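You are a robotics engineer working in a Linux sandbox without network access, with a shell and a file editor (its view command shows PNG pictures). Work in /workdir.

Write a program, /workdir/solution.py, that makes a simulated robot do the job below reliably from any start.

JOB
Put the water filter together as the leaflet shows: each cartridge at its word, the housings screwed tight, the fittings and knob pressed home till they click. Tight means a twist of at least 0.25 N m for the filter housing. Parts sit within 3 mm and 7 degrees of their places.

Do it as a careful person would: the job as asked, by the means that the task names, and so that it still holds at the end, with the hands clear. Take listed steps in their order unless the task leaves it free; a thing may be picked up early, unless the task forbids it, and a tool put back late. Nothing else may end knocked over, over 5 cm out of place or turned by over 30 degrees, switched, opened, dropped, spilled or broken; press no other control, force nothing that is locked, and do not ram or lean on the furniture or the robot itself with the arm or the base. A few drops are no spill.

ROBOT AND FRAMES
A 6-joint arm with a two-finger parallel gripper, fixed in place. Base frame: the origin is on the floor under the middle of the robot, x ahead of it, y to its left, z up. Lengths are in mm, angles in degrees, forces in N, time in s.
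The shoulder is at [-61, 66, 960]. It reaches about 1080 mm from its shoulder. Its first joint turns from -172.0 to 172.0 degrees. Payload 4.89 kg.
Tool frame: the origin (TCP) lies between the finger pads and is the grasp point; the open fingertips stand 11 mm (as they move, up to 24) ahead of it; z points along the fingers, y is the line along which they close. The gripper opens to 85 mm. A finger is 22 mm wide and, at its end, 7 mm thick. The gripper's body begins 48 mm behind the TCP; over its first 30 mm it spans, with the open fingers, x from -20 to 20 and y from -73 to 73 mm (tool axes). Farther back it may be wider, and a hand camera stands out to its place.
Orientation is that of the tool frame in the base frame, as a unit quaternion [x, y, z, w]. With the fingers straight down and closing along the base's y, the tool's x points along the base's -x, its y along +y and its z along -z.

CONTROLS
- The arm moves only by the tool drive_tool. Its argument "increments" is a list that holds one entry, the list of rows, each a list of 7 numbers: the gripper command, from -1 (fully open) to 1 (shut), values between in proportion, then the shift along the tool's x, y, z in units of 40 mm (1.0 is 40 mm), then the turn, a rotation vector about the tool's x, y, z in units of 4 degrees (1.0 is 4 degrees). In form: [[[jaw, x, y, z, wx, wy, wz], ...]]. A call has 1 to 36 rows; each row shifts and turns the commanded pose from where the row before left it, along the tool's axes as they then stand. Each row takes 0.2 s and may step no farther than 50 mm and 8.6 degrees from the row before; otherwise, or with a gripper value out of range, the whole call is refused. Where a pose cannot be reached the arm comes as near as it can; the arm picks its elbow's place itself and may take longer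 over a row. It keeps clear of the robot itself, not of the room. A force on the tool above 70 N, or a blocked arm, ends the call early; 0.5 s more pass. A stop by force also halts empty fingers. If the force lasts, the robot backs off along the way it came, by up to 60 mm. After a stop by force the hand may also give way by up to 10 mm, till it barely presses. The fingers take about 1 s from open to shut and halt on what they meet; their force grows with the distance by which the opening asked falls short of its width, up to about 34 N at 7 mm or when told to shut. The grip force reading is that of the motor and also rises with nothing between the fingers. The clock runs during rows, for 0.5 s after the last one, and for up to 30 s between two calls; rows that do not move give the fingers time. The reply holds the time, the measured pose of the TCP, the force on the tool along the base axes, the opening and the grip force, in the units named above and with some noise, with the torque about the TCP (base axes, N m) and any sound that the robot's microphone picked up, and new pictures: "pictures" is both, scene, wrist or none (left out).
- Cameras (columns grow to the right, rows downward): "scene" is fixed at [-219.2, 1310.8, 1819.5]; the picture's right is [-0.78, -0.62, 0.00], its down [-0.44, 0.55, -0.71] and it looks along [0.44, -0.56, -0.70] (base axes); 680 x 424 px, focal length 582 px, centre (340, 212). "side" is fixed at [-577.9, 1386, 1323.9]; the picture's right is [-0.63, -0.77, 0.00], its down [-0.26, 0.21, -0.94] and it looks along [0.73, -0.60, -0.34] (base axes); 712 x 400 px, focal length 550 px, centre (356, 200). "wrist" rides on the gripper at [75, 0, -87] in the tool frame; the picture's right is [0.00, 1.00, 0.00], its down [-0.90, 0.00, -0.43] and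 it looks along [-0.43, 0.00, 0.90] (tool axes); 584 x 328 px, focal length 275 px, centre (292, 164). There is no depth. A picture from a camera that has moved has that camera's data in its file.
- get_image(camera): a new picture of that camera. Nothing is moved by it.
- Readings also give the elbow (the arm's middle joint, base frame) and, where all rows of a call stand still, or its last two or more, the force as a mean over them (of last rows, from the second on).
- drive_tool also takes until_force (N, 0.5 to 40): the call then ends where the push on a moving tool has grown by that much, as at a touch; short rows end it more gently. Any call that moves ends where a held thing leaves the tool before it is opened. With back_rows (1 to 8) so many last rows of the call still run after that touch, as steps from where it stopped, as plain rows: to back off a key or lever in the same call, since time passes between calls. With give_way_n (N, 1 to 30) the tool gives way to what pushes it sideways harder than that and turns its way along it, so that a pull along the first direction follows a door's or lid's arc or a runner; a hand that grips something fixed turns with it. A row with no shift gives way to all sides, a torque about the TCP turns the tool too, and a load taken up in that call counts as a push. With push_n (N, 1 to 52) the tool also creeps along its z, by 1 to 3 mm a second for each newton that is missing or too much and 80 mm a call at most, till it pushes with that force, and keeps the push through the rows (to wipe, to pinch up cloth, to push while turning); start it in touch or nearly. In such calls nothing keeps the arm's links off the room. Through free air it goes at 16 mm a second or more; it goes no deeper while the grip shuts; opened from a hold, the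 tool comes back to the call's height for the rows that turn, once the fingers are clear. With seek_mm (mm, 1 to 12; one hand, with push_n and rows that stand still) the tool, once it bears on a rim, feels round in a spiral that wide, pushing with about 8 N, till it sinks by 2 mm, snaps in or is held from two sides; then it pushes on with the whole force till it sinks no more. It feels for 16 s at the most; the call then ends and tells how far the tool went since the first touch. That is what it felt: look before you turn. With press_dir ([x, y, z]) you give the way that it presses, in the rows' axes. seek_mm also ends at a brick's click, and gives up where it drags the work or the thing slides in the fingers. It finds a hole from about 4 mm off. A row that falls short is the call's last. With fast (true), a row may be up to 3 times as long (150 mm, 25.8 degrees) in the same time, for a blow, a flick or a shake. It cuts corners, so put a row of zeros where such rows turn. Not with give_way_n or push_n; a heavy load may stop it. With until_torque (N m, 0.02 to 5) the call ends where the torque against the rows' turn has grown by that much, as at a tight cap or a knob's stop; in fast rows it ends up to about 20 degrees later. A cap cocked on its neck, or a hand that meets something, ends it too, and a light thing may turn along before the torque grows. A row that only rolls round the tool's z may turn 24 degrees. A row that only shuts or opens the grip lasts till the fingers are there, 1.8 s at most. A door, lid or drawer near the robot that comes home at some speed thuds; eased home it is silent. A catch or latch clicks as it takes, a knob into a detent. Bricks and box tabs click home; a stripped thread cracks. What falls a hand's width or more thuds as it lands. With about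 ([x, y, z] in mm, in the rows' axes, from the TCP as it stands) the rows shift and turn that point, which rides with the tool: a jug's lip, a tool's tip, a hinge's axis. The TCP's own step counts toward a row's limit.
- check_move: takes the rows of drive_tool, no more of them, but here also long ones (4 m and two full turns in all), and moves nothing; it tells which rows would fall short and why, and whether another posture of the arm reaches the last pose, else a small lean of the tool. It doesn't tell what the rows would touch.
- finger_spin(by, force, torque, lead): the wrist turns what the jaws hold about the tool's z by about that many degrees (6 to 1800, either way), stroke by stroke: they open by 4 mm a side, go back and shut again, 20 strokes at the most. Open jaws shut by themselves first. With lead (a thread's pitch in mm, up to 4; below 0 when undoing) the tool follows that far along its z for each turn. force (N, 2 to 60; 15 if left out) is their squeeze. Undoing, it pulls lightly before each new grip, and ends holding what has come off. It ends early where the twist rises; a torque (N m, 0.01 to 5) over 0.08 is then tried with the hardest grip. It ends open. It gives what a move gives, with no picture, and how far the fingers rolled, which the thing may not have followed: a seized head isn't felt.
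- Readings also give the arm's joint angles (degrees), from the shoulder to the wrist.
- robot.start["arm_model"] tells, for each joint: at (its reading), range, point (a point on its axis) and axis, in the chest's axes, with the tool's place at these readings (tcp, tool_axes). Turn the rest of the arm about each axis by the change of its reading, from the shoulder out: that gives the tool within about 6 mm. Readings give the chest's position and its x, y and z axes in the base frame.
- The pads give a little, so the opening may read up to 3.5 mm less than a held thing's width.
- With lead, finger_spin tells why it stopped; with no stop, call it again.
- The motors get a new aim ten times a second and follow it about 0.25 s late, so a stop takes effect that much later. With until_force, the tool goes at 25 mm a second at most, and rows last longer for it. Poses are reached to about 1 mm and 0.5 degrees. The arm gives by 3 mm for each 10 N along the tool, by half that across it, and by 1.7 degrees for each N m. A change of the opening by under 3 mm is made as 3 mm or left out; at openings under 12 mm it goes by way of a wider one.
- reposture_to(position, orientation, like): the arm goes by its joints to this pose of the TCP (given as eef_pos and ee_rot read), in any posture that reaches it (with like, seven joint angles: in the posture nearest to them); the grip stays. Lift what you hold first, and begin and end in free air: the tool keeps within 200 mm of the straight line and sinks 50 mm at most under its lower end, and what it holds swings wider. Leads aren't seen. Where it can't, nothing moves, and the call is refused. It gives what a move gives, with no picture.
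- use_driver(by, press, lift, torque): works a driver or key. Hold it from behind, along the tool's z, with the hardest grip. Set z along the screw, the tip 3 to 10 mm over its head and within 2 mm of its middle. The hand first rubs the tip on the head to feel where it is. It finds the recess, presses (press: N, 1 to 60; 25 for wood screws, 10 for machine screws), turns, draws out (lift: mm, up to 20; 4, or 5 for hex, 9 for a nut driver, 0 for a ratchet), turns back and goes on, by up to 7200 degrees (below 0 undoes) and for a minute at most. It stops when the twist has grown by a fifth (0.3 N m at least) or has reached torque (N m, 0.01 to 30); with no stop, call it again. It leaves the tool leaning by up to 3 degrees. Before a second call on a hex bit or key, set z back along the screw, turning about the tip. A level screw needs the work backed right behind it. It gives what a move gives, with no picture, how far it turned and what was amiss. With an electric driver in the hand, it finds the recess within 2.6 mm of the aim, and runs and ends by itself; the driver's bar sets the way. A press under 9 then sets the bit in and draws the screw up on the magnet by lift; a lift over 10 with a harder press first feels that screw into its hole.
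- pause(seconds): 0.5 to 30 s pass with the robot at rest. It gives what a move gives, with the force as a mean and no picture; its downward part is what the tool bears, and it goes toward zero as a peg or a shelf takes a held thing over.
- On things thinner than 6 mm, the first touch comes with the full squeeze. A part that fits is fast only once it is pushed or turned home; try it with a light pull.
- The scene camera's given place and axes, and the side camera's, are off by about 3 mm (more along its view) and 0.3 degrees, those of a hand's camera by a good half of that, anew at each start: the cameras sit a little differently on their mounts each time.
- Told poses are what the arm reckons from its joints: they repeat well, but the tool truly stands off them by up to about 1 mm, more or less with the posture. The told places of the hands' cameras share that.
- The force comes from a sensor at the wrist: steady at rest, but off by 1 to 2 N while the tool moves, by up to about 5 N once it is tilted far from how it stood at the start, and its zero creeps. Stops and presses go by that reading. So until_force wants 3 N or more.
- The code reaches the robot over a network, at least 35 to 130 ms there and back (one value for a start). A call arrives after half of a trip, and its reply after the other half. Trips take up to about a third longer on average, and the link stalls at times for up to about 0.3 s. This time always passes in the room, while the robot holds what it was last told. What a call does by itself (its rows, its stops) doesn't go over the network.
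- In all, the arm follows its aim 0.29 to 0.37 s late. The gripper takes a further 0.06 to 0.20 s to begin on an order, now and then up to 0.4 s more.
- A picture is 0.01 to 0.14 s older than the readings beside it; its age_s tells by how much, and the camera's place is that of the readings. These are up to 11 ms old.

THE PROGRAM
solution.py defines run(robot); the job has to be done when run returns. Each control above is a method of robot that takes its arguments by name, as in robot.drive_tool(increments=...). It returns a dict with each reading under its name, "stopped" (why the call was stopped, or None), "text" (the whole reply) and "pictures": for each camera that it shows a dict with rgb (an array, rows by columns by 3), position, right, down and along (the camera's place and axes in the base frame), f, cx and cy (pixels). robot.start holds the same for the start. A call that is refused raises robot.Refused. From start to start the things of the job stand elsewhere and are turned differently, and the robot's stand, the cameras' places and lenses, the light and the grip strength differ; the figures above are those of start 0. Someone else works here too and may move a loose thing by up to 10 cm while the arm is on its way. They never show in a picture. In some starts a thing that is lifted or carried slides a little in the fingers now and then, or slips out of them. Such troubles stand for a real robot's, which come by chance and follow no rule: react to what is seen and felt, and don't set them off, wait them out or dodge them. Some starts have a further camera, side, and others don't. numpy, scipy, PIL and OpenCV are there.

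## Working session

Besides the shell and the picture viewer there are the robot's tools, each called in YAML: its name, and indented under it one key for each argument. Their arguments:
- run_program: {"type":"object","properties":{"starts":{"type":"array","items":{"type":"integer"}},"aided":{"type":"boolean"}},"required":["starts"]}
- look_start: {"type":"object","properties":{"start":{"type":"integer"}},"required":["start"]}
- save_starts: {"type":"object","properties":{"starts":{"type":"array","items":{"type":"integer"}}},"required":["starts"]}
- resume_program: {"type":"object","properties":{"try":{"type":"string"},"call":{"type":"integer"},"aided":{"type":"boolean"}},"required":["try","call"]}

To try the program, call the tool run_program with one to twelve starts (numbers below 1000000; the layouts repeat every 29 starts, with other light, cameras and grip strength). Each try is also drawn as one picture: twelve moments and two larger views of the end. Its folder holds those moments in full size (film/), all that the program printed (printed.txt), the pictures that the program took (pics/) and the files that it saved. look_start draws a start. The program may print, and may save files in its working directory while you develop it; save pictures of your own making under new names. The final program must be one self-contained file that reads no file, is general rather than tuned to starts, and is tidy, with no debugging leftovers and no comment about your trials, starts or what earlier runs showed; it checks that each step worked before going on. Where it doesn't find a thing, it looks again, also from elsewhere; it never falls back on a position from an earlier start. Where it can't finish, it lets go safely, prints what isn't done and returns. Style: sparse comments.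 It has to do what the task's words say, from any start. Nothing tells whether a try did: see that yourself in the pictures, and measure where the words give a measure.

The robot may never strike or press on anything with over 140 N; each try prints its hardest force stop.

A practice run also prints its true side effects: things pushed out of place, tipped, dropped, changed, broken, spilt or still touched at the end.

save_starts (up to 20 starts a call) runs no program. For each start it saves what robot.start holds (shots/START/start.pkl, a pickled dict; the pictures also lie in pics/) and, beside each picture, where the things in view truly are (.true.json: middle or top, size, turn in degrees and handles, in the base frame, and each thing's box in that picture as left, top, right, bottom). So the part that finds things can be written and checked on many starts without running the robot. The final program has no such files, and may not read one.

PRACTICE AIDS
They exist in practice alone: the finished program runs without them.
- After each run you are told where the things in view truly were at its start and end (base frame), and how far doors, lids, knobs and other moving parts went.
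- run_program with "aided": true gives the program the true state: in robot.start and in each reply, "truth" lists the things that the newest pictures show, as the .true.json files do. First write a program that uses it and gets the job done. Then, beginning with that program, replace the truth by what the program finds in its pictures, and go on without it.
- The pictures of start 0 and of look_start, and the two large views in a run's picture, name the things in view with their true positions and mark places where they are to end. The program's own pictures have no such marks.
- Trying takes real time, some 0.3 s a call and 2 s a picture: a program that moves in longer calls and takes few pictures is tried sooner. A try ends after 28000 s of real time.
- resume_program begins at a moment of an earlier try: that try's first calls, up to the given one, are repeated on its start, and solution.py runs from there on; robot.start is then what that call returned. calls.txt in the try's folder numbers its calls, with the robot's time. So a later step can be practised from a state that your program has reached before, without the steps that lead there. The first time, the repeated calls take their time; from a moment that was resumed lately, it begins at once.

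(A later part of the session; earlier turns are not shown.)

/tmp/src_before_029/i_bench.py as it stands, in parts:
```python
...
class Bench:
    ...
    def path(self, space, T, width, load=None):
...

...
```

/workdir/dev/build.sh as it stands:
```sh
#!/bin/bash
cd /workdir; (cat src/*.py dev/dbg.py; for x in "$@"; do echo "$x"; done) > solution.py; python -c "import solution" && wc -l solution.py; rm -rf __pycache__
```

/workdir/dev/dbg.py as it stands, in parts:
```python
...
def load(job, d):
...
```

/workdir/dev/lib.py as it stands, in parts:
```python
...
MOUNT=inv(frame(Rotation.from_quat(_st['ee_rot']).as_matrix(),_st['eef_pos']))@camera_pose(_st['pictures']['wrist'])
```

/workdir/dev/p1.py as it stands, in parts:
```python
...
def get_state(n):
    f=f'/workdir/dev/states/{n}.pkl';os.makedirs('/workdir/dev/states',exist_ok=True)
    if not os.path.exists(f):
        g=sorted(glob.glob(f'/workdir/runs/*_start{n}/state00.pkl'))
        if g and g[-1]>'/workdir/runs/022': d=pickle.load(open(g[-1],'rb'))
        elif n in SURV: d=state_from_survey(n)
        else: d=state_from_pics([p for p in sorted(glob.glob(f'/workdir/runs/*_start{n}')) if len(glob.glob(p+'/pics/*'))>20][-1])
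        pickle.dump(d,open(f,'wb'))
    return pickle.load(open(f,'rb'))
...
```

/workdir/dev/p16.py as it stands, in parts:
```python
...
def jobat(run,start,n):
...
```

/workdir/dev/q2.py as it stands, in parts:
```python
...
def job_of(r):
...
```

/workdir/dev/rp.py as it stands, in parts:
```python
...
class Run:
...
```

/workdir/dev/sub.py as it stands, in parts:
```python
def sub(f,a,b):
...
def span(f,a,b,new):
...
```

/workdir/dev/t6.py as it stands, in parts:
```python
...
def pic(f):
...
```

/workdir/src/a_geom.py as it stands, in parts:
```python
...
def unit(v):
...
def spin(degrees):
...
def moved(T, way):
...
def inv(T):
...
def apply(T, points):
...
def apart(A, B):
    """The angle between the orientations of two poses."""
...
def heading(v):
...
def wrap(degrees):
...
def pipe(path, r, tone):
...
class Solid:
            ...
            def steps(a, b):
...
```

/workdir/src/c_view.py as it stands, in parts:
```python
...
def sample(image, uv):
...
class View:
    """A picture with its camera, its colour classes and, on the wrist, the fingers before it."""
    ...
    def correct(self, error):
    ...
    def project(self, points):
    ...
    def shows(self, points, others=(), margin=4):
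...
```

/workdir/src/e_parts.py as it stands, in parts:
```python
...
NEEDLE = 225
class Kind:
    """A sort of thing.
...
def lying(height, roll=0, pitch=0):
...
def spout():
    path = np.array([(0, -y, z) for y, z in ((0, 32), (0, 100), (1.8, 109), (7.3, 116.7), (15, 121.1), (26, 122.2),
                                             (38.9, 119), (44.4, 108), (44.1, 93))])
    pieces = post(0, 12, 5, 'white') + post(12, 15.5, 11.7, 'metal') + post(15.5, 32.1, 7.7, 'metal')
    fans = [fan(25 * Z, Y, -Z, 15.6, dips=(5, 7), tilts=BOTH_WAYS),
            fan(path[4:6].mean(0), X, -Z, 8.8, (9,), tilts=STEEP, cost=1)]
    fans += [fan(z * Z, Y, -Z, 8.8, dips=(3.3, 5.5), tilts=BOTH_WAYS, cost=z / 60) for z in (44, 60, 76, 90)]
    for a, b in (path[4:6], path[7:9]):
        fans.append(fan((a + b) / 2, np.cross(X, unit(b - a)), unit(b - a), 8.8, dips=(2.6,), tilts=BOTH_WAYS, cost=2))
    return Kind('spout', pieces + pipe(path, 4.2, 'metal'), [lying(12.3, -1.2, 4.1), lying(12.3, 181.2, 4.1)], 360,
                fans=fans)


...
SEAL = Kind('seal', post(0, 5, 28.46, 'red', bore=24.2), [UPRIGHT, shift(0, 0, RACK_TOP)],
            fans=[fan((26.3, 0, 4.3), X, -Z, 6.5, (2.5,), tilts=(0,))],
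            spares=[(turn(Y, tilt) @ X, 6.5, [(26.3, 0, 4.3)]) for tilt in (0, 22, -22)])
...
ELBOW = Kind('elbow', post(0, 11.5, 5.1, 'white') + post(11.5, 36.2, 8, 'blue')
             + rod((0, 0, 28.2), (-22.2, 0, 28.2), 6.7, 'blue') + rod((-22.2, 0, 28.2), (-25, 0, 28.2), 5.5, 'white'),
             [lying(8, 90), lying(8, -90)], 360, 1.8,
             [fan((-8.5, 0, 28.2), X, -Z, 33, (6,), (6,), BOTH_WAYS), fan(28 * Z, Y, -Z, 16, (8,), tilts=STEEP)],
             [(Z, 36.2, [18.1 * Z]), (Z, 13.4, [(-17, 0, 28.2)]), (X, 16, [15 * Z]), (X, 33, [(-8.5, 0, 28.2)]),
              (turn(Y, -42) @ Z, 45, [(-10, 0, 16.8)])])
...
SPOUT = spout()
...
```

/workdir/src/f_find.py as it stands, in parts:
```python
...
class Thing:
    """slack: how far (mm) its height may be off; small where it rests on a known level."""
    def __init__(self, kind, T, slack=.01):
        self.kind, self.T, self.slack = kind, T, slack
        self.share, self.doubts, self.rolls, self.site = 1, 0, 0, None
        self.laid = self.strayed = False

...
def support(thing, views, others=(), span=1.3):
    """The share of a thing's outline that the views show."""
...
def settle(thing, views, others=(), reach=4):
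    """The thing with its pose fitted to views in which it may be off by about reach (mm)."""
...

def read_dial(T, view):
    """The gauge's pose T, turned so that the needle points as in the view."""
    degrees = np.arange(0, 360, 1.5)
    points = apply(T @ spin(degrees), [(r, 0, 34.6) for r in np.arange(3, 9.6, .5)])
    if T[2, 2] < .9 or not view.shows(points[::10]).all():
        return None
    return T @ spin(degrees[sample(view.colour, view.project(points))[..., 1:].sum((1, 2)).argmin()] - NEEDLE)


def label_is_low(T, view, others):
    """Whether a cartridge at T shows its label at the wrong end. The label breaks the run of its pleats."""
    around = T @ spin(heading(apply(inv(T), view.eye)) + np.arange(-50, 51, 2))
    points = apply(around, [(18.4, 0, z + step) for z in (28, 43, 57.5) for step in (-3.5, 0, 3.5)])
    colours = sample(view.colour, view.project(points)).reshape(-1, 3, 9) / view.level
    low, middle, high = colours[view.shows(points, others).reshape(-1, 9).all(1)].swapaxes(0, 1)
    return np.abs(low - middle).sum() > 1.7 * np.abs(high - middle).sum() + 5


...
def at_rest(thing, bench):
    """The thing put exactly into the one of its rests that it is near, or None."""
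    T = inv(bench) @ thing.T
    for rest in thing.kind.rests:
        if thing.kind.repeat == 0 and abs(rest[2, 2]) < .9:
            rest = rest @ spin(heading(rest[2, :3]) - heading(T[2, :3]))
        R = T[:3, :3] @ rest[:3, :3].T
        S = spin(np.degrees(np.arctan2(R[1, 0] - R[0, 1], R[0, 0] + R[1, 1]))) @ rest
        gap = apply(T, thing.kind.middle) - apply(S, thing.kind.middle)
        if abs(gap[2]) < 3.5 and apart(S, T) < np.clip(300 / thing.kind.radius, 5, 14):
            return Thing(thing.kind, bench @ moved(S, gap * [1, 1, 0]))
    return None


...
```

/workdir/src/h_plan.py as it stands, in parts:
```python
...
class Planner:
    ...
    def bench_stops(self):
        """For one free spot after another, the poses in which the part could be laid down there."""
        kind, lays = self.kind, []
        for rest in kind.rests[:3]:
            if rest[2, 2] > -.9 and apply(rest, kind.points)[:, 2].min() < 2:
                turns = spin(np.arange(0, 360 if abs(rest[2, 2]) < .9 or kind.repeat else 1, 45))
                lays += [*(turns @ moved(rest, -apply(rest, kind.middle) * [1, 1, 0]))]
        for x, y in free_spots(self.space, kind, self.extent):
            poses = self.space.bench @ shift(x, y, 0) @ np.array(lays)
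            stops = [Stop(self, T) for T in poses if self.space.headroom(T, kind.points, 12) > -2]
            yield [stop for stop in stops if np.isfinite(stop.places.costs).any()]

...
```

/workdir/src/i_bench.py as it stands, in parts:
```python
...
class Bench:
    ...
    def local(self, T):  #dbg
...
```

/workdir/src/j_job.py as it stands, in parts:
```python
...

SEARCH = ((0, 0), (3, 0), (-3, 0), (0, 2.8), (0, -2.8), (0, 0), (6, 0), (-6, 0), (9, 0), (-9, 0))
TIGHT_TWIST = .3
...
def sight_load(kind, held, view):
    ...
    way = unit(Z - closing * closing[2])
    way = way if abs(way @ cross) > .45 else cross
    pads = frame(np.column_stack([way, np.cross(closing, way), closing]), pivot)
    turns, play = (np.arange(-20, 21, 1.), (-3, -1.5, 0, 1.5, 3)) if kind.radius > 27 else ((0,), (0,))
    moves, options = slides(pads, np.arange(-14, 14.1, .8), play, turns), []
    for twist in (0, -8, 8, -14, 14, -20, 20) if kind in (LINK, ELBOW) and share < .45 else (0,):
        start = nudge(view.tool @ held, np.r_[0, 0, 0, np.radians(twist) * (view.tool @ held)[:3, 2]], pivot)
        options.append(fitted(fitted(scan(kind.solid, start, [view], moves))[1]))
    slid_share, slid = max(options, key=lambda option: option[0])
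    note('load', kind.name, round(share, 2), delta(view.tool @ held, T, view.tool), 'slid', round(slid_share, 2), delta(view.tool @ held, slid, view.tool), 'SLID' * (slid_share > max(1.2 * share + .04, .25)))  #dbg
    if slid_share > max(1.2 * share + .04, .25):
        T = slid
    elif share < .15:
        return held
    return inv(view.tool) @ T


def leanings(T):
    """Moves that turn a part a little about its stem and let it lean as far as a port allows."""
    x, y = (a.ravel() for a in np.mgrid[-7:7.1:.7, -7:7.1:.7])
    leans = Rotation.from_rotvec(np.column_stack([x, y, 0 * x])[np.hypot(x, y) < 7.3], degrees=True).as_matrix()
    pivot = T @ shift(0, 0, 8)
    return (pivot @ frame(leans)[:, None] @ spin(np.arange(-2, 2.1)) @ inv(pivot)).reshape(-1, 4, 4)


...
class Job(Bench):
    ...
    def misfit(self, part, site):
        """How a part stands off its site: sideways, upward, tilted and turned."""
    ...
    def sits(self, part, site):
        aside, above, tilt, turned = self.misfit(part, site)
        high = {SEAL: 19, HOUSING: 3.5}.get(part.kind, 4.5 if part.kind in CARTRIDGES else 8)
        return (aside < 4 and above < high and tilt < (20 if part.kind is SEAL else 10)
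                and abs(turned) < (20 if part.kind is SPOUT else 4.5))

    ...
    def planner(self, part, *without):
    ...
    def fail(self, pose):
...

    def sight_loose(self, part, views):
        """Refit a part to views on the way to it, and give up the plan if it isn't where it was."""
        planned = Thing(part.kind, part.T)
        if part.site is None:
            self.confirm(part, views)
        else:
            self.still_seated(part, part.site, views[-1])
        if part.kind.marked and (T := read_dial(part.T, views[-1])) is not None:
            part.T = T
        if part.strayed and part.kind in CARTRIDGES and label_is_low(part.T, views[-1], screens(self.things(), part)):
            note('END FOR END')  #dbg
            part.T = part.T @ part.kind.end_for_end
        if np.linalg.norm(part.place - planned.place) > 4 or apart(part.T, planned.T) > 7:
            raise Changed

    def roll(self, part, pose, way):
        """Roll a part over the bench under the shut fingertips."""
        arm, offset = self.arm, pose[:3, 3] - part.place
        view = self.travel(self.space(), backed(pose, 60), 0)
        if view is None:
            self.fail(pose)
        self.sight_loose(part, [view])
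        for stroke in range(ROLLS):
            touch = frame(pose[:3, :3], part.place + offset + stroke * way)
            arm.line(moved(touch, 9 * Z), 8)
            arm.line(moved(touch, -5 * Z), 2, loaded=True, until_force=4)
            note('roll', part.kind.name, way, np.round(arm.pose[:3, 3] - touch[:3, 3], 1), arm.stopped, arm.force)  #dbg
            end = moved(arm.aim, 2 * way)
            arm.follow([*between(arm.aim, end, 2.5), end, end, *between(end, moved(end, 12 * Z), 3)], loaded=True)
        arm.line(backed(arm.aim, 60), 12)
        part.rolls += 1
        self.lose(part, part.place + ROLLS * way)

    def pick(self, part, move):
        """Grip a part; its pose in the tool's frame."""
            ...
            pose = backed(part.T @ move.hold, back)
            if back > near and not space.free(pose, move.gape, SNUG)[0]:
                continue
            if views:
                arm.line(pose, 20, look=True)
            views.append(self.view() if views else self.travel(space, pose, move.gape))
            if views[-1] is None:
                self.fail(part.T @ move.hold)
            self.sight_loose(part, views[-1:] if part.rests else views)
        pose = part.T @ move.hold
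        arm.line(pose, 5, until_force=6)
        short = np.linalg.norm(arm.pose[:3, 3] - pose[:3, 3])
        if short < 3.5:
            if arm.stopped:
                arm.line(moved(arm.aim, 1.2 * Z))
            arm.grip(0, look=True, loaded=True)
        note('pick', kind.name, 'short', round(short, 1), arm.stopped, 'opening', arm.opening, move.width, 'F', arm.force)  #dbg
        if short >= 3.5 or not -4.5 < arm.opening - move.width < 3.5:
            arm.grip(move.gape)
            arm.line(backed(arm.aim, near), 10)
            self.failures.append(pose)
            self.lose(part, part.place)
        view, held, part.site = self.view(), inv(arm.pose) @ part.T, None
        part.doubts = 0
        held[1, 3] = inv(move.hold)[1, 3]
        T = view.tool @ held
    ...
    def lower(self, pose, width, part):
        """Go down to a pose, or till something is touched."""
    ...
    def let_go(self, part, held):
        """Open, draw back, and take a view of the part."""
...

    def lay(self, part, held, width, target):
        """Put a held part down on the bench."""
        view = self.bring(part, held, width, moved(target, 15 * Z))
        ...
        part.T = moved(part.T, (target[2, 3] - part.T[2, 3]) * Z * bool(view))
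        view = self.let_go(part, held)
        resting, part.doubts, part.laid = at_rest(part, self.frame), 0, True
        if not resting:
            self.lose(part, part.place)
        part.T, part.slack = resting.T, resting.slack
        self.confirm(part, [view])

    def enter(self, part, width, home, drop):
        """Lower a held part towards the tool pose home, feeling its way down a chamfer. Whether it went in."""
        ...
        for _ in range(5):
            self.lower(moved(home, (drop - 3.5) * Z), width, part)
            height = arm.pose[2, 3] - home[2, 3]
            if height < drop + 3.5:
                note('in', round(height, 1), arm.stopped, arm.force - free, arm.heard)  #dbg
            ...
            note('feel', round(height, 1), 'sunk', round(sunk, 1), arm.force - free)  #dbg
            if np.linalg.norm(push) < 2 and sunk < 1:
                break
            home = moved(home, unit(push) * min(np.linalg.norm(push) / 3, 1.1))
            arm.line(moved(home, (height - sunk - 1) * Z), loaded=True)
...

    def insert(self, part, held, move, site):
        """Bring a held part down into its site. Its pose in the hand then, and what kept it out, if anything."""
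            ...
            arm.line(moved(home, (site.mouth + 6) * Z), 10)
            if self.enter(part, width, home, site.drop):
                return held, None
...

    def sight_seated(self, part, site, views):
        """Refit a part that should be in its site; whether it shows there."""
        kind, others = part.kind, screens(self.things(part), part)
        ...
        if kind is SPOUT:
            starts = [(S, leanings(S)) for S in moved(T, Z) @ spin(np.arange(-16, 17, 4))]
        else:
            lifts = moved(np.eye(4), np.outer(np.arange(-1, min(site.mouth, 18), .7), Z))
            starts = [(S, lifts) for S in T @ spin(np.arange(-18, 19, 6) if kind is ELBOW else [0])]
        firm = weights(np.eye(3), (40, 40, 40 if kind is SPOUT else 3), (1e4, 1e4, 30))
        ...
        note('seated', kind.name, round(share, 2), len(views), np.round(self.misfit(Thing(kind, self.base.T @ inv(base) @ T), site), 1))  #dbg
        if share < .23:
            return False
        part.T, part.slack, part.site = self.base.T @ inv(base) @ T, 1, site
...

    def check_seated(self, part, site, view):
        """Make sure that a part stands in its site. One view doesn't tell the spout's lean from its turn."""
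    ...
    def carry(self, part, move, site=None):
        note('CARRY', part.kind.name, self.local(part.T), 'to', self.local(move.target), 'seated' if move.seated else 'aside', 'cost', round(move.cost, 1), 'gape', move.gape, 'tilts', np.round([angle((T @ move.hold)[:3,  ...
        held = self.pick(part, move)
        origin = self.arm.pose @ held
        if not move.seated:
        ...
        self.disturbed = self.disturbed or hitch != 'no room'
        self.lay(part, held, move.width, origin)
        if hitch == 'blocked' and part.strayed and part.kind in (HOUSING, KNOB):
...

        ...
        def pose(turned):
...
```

```bash
cd /workdir; rm -rf /tmp/src_before_031; cp -r src /tmp/src_before_031; cat dev/sub.py; cat > /tmp/ed1.py <<'E'
import sys; sys.path.insert(0,'/workdir/dev')
from sub import *
span('f_find','def read_dial','def label_is_low','''def read_dial(T, view):
    """The gauge's pose T, turned so that the needle points as in the view; None if that doesn't show it."""
    degrees, offsets = np.arange(360.), np.arange(-1.4, 1.5, .14)
    strips = [(r, offset + side, 34.6) for offset in offsets for side in (0, -1.8, 1.8) for r in np.arange(1.5, 11, .75)]
    points = apply(T @ spin(degrees), strips)
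    if T[2, 2] < .9 or not view.shows(points[::20, ::50].reshape(-1, 3)).all():
        return None
    pale = sample(view.colour, view.project(points))[..., 1:].sum(-1).reshape(len(degrees), len(offsets), 3, -1)
    streak = np.sort(pale[:, :, 1:].min(2) - pale[:, :, 0])[..., :-2].mean(-1).max(1)
    if streak.max() < 25:
        return None
    off = wrap(degrees - streak.argmax())
    weight = np.maximum(streak - .9 * streak.max(), 0) * (np.abs(off) < 10)
    return T @ spin(streak.argmax() + weight @ off / weight.sum() - NEEDLE)


''')
sub('f_find','''    T = inv(bench) @ thing.T
    for rest in thing.kind.rests:''','''    T, near = inv(bench) @ thing.T, []
    for rest in thing.kind.rests:''')
sub('f_find','''            return Thing(thing.kind, bench @ moved(S, gap * [1, 1, 0]))
    return None
''','''            near.append((abs(gap[2]), Thing(thing.kind, bench @ moved(S, gap * [1, 1, 0]))))
    return min(near, key=lambda option: option[0])[1] if near else None
''')
sub('f_find','self.share, self.doubts, self.rolls, self.site = 1, 0, 0, None','self.share, self.site = 1, None\n        self.doubts = self.surprises = self.rolls = 0')
sub('e_parts','''    return Kind('spout', pieces + pipe(path, 4.2, 'metal'), [lying(12.3, -1.2, 4.1), lying(12.3, 181.2, 4.1)], 360,
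                fans=fans)''','''    on_collar, over_edge = [lying(12.3, -1.2, 4.1), lying(12.3, 181.2, 4.1)], [lying(4.4), lying(4.4, 180)]
    return Kind('spout', pieces + pipe(path, 4.2, 'metal'), on_collar + over_edge, 360, fans=fans)''')
sub('e_parts','dips=(3.3, 5.5)','dips=(3.1, 5.5)')
sub('h_plan','apply(rest, kind.points)[:, 2].min() < 2:','abs(apply(rest, kind.points)[:, 2].min()) < 2:')
sub('j_job','''SEARCH = ((0, 0), (3, 0), (-3, 0), (0, 2.8), (0, -2.8), (0, 0), (6, 0), (-6, 0), (9, 0), (-9, 0))''',
'''SEARCH = ((0, 0), (3, 0), (-3, 0), (0, 2.8), (0, -2.8), (0, 0), (.8, 1.4), (-.8, -1.4), (1.6, 0), (-1.6, 0),
          (-.8, 1.4), (.8, -1.4), (6, 0), (-6, 0), (9, 0), (-9, 0))''')
sub('j_job','''    slid_share, slid = max(options, key=lambda option: option[0])
''','''    slid_share, slid = max(options, key=lambda option: option[0])
    if kind is SPOUT:
        # Its tube looks much the same at any lean towards the camera.
        slid_share -= .007 * apart(slid, T)
''')
sub('j_job','''def leanings(T):
    """Moves that turn a part a little about its stem and let it lean as far as a port allows."""
    x, y = (a.ravel() for a in np.mgrid[-7:7.1:.7, -7:7.1:.7])
    leans = Rotation.from_rotvec(np.column_stack([x, y, 0 * x])[np.hypot(x, y) < 7.3], degrees=True).as_matrix()''',
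'''def leanings(T, most):
    """Moves that turn a part a little about its stem and let it lean in its port by up to most degrees."""
    x, y = (a.ravel() for a in np.mgrid[-most:most + .1:.7, -most:most + .1:.7])
    leans = Rotation.from_rotvec(np.column_stack([x, y, 0 * x])[np.hypot(x, y) < most + .3], degrees=True).as_matrix()''')
sub('j_job','''        return (aside < 4 and above < high and tilt < (20 if part.kind is SEAL else 10)''','''        return (aside < 4 and above < high and tilt < (20 if part.kind in (SEAL, SPOUT) else 10)''')
sub('j_job','''    def sight_loose(self, part, views):
        """Refit a part to views on the way to it, and give up the plan if it isn't where it was."""''','''    def sight_loose(self, part, views, pose):
        """Refit a part to views on the way to a tool pose at it, and give up the plan if it isn't where it was."""''')
sub('j_job','''apart(part.T, planned.T) > 7:
            raise Changed''','''apart(part.T, planned.T) > 7:
            part.surprises += 1
            if part.surprises > 2:
                self.fail(pose)
            raise Changed''')
sub('j_job','self.sight_loose(part, [view])','self.sight_loose(part, [view], pose)')
sub('j_job','self.sight_loose(part, views[-1:] if part.rests else views)','self.sight_loose(part, views[-1:] if part.rests else views, part.T @ move.hold)')
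sub('j_job','''        part.doubts = 0
        held[1, 3]''','''        part.doubts = part.surprises = 0
        held[1, 3]''')
sub('j_job','''    def lay(self, part, held, width, target):
        """Put a held part down on the bench."""''','''    def lay(self, part, held, width, target, site=None):
        """Put a held part down on the bench, or back into the site from which it was taken."""''')
sub('j_job','''        view = self.let_go(part, held)
        resting, part.doubts''','''        view = self.let_go(part, held)
        if site:
            self.check_seated(part, site, view)
            return
        resting, part.doubts''')
sub('j_job','''        held = self.pick(part, move)
        origin = self.arm.pose @ held''','''        former_site, held = part.site, self.pick(part, move)
        origin = self.arm.pose @ held''')
sub('j_job','self.lay(part, held, move.width, origin)','self.lay(part, held, move.width, origin, former_site)')
sub('j_job','''    def enter(self, part, width, home, drop):''','''    def enter(self, part, width, home, site):''')
sub('j_job','''            self.lower(moved(home, (drop - 3.5) * Z), width, part)
            height = arm.pose[2, 3] - home[2, 3]
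            if height < drop + 3.5:''','''            self.lower(moved(home, (site.drop - 3.5) * Z), width, part)
            height = arm.pose[2, 3] - home[2, 3]
            if height < site.drop + 3.5:''')
sub('j_job','''            if np.linalg.norm(push) < 2 and sunk < 1:
                break
            home = moved(home, unit(push) * min(np.linalg.norm(push) / 3, 1.1))''','''            if np.linalg.norm(push) < (1.1 if height < site.mouth - 2 else 2) and sunk < 1:
                break
            home = moved(home, unit(push) * min(np.linalg.norm(push) / 2.6, 1.1))''')
sub('j_job','self.enter(part, width, home, site.drop)','self.enter(part, width, home, site)')
sub('j_job','''    def sight_seated(self, part, site, views):
        """Refit a part that should be in its site; whether it shows there."""''','''    def sight_seated(self, part, site, views, widely=False):
        """Refit a part that should be in its site; whether it shows there. widely: however it leans or is turned."""''')
sub('j_job','''            starts = [(S, leanings(S)) for S in moved(T, Z) @ spin(np.arange(-16, 17, 4))]''','''            starts = [(S, leanings(S, 17.5 if widely else 7)) for S in moved(T, Z) @ spin(np.arange(-16, 17, 4))]''')
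sub('j_job','''            starts = [(S, lifts) for S in T @ spin(np.arange(-18, 19, 6) if kind is ELBOW else [0])]''','''            turns = np.arange(0, 360, 6) if widely else np.arange(-18, 19, 6) if kind is ELBOW else [0]
            starts = [(S, lifts) for S in T @ spin(turns)]''')
sub('j_job','''        if share < .23:
            return False''','''        if share < .42 and kind.repeat == 360 and len(views) > 1 and not widely:
            return self.sight_seated(part, site, views, True)
        if share < (.3 if widely else .23):
            return False''')
E
python3 /tmp/ed1.py && dev/final.sh | tail -5; dev/build.sh; cd dev; head -12 t6.py; cat > s5.py <<'E'
from q2 import *
r=Run('030',307,15); j=job_of(r); site=j.steps[-1][0]
views=[r.view(168,22),r.view(169,50),r.view(170,50)]
part=[t for t in j.loose if t.kind is SPOUT][0]; part.T=j.base.T@site.home
t=time.time(); print(j.sight_seated(part,site,views), j.misfit(part,site), time.time()-t)
r=Run('030',304,12); j=job_of(r); site=j.steps[4][1]
part=[t for t in j.loose if t.kind is ELBOW][0]; part.T=j.base.T@site.home
t=time.time(); print(j.sight_seated(part,site,[r.view(115,50),r.view(116,50)]), j.misfit(part,site), time.time()-t)
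import pickle
for run,st,v,k,T,f,err in pickle.load(open('/tmp/dials.pkl','rb'))[55:75]:
    view=View(pic(f),MOUNT,45); view.correct(err); t=time.time()
    o=read_dial(T,view); print(st,None if o is None else round(float(heading((inv(T)@o)[:3,0])),1),round(time.time()-t,2),end='; ')
from p16 import *
j=jobat('030',311,15); r=rp.Run('030',311,15)
p=[t for t in j.loose if t.kind is SPOUT][0]
i=[k for k,l in enumerate(r.log) if l.startswith('admit spout')]
for n in i:
    vs=[r.view(int(l.split()[1]),50) for l in r.log[n-2:n]]
    q=at_rest(p,j.frame); q=settle(q,vs,(),2); print(j.local(q.T),support(q,vs),support(settle(p,vs),vs))
p.T,p.slack=q.T,q.slack
t=time.time(); m=j.planner(p).home(j.steps[-1][0],j.base.T); print(m and (m.cost,m.legs,m.seated,j.local(m.target),m.hold.round(2)),time.time()-t)
E
OMP_NUM_THREADS=1 python3 s5.py 2>&1 | sed 's/np.float64//g'
```

```text
def sub(f,a,b):
    f='/workdir/src/'+f+'.py';s=open(f).read(); assert s.count(a)==1,(f,s.count(a),a); open(f,'w').write(s.replace(a,b))
def span(f,a,b,new):
    f='/workdir/src/'+f+'.py';s=open(f).read(); assert s.count(a)==1,(f,s.count(a),a); i=s.index(a);j=s.index(b,i) if b else len(s); open(f,'w').write(s[:i]+new+s[j:])
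unused def __len__
long 1027     strips = [(r, offset + side, 34.6) for offset in offsets for side in (0, -1.8, 1.8) for r in np.arange(1.5, 11, .75)]
undefined set()
2443 solution.py
2516 solution.py
from lib import *
import json
from PIL import Image
def pic(f):
    d=json.load(open(f+'.json'));d['rgb']=np.array(Image.open(f+'.png').convert('RGB'));return d
if __name__=='__main__':
    p=pic('runs/018_start61/pics/000_wrist');v=View(p,MOUNT);B=find_base([View(pic('runs/018_start61/pics/'+n)) for n in ('000_scene','000_side')])
    sp=Space(B,np.maximum(first_heights(B),np.clip((cell_places()[1] - 110) * 2.5, 175, 420)).astype('f'))
    poses,tilts=lookouts(MOUNT,apply(B,(420,150,0)),370)
    cost=effort(v.tool,poses)+.35*tilts+.15*angle(poses[:,:3,0]*[1,1,0],-B[:3,1]);o=np.argsort(cost)[:300];o=o[sp.free(poses[o],85,WIDE)]
    path=np.array(sp.route(v.tool,poses[o[0]],85));P=Posture(path)
    print(np.c_[path[:,:3,3],P.angles,P.span,P.run])
base 0.78 74 [ 0.2  0.  -0. ] 0.0
seated spout 0.26 3 [  0.9   1.    6.6 -15.9]
base 0.79 73 [ 0.1  0.  -0. ] 0.01
seated spout 0.4 3 [ 1.7  1.2 14.3 -2.7]
True ((1.718008461760864), (1.2141631282852359), (14.28842721946854), (-2.691073749126275)) 21.647602319717407
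base 0.82 150 [-0.5 -0.1 -0. ] 0.14
seated elbow 0.25 2 [ 0.1 -0.3  0.4 -3.5]
base 0.83 145 [-0.3 -0.2  0.2] 0.08
seated elbow 0.7 2 [  0.1  -0.    1.1 141.5]
True ((0.13448268570467364), (-0.01755054413547441), (1.1323983923158498), (141.53562999088803)) 5.297270059585571
293 0.4 0.04; 293 0.2 0.04; 306 37.2 0.05; 306 None 0.04; 306 34.7 0.03; 306 None 0.03; 306 36.2 0.04; 306 None 0.04; 306 36.5 0.03; 307 -3.2 0.03; 307 -2.6 0.03; 307 -0.7 0.05; 307 0.0 0.04; 307 -0.9 0.03; 308 -162.4 0.04; 308 -162.4 0.05; 308 -162.4 0.05; 308 -0.0 0.05; 308 0.5 0.04; 308 -0.0 0.03; (array([ 178.3, -267.9,    4.3]), 'tilt', 89.9, 'yaw', 76.7) 0.5271689863445429 0.5475772795846451
(array([ 178.2, -268.1,    4.3]), 'tilt', 89.9, 'yaw', 76.8) 0.5387662460813017 0.5301626849579771
((7.624622739908645), 1, True, (array([130., -42.,  28.]), 'tilt', 0.0, 'yaw', 0.0), array([[ 0.79,  0.  , -0.62, 20.65],
       [-0.  , -1.  , -0.  ,  0.  ],
       [-0.62, -0.  , -0.79, 55.75],
       [ 0.  ,  0.  ,  0.  ,  1.  ]])) 1.5802881717681885
```

```bash
cd /workdir; cat > /tmp/ed2.py <<'E'
import sys; sys.path.insert(0,'/workdir/dev')
from sub import *
sub('j_job','''        if share < .42 and kind.repeat == 360 and len(views) > 1 and not widely:
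            return self.sight_seated(part, site, views, True)''','''        if share < .42 and kind.repeat == 360 and not widely:
            return len(views) > 1 and self.sight_seated(part, site, views, True)''')
sub('f_find','''    degrees, offsets = np.arange(360.), np.arange(-1.4, 1.5, .14)
    strips = [(r, offset + side, 34.6) for offset in offsets for side in (0, -1.8, 1.8) for r in np.arange(1.5, 11, .75)]
''','''    degrees, offsets, radii = np.arange(360.), np.arange(-1.4, 1.5, .14), np.arange(1.5, 11, .75)
    strips = [(r, offset + side, 34.6) for offset in offsets for side in (0, -1.8, 1.8) for r in radii]
''')
E
python3 /tmp/ed2.py && dev/final.sh | tail -4; dev/build.sh; grep -h "seated elbow" runs/02[6-9]*/log.txt runs/030*/log.txt | awk '{print $3}' | sort -n | tr '\n' ' '
```

```text
unused def __len__
undefined set()
2443 solution.py
2516 solution.py
0.13 0.2 0.43 0.44 0.45 0.45 0.47 0.47 0.47 0.47 0.47 0.47 0.49 0.5 0.5 0.51 0.51 0.52 0.52 0.53 0.53 0.53 0.54 0.54 0.54 0.54 0.54 0.54 0.55 0.56 0.56 0.56 0.57 0.57 0.57 0.57 0.57 0.57 0.58 0.58 0.58 0.58 0.58 0.59 0.59 0.59 0.59 0.6 0.6 0.6 0.6 0.6 0.61 0.61 0.62 0.62 0.62 0.62 0.63 0.63 0.63 0.63 0.63 0.63 0.63 0.63 0.64 0.65 0.65 0.66 0.66 0.67 0.68 0.69 0.7 0.7 0.7 0.71 0.71 0.71 0.71 0.71 0.72 0.72 0.73 0.73 0.73 0.74 0.74 0.74 0.74 0.75 0.75 0.75 0.77 0.77 0.78 0.78 0.79 0.8 0.83 
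```

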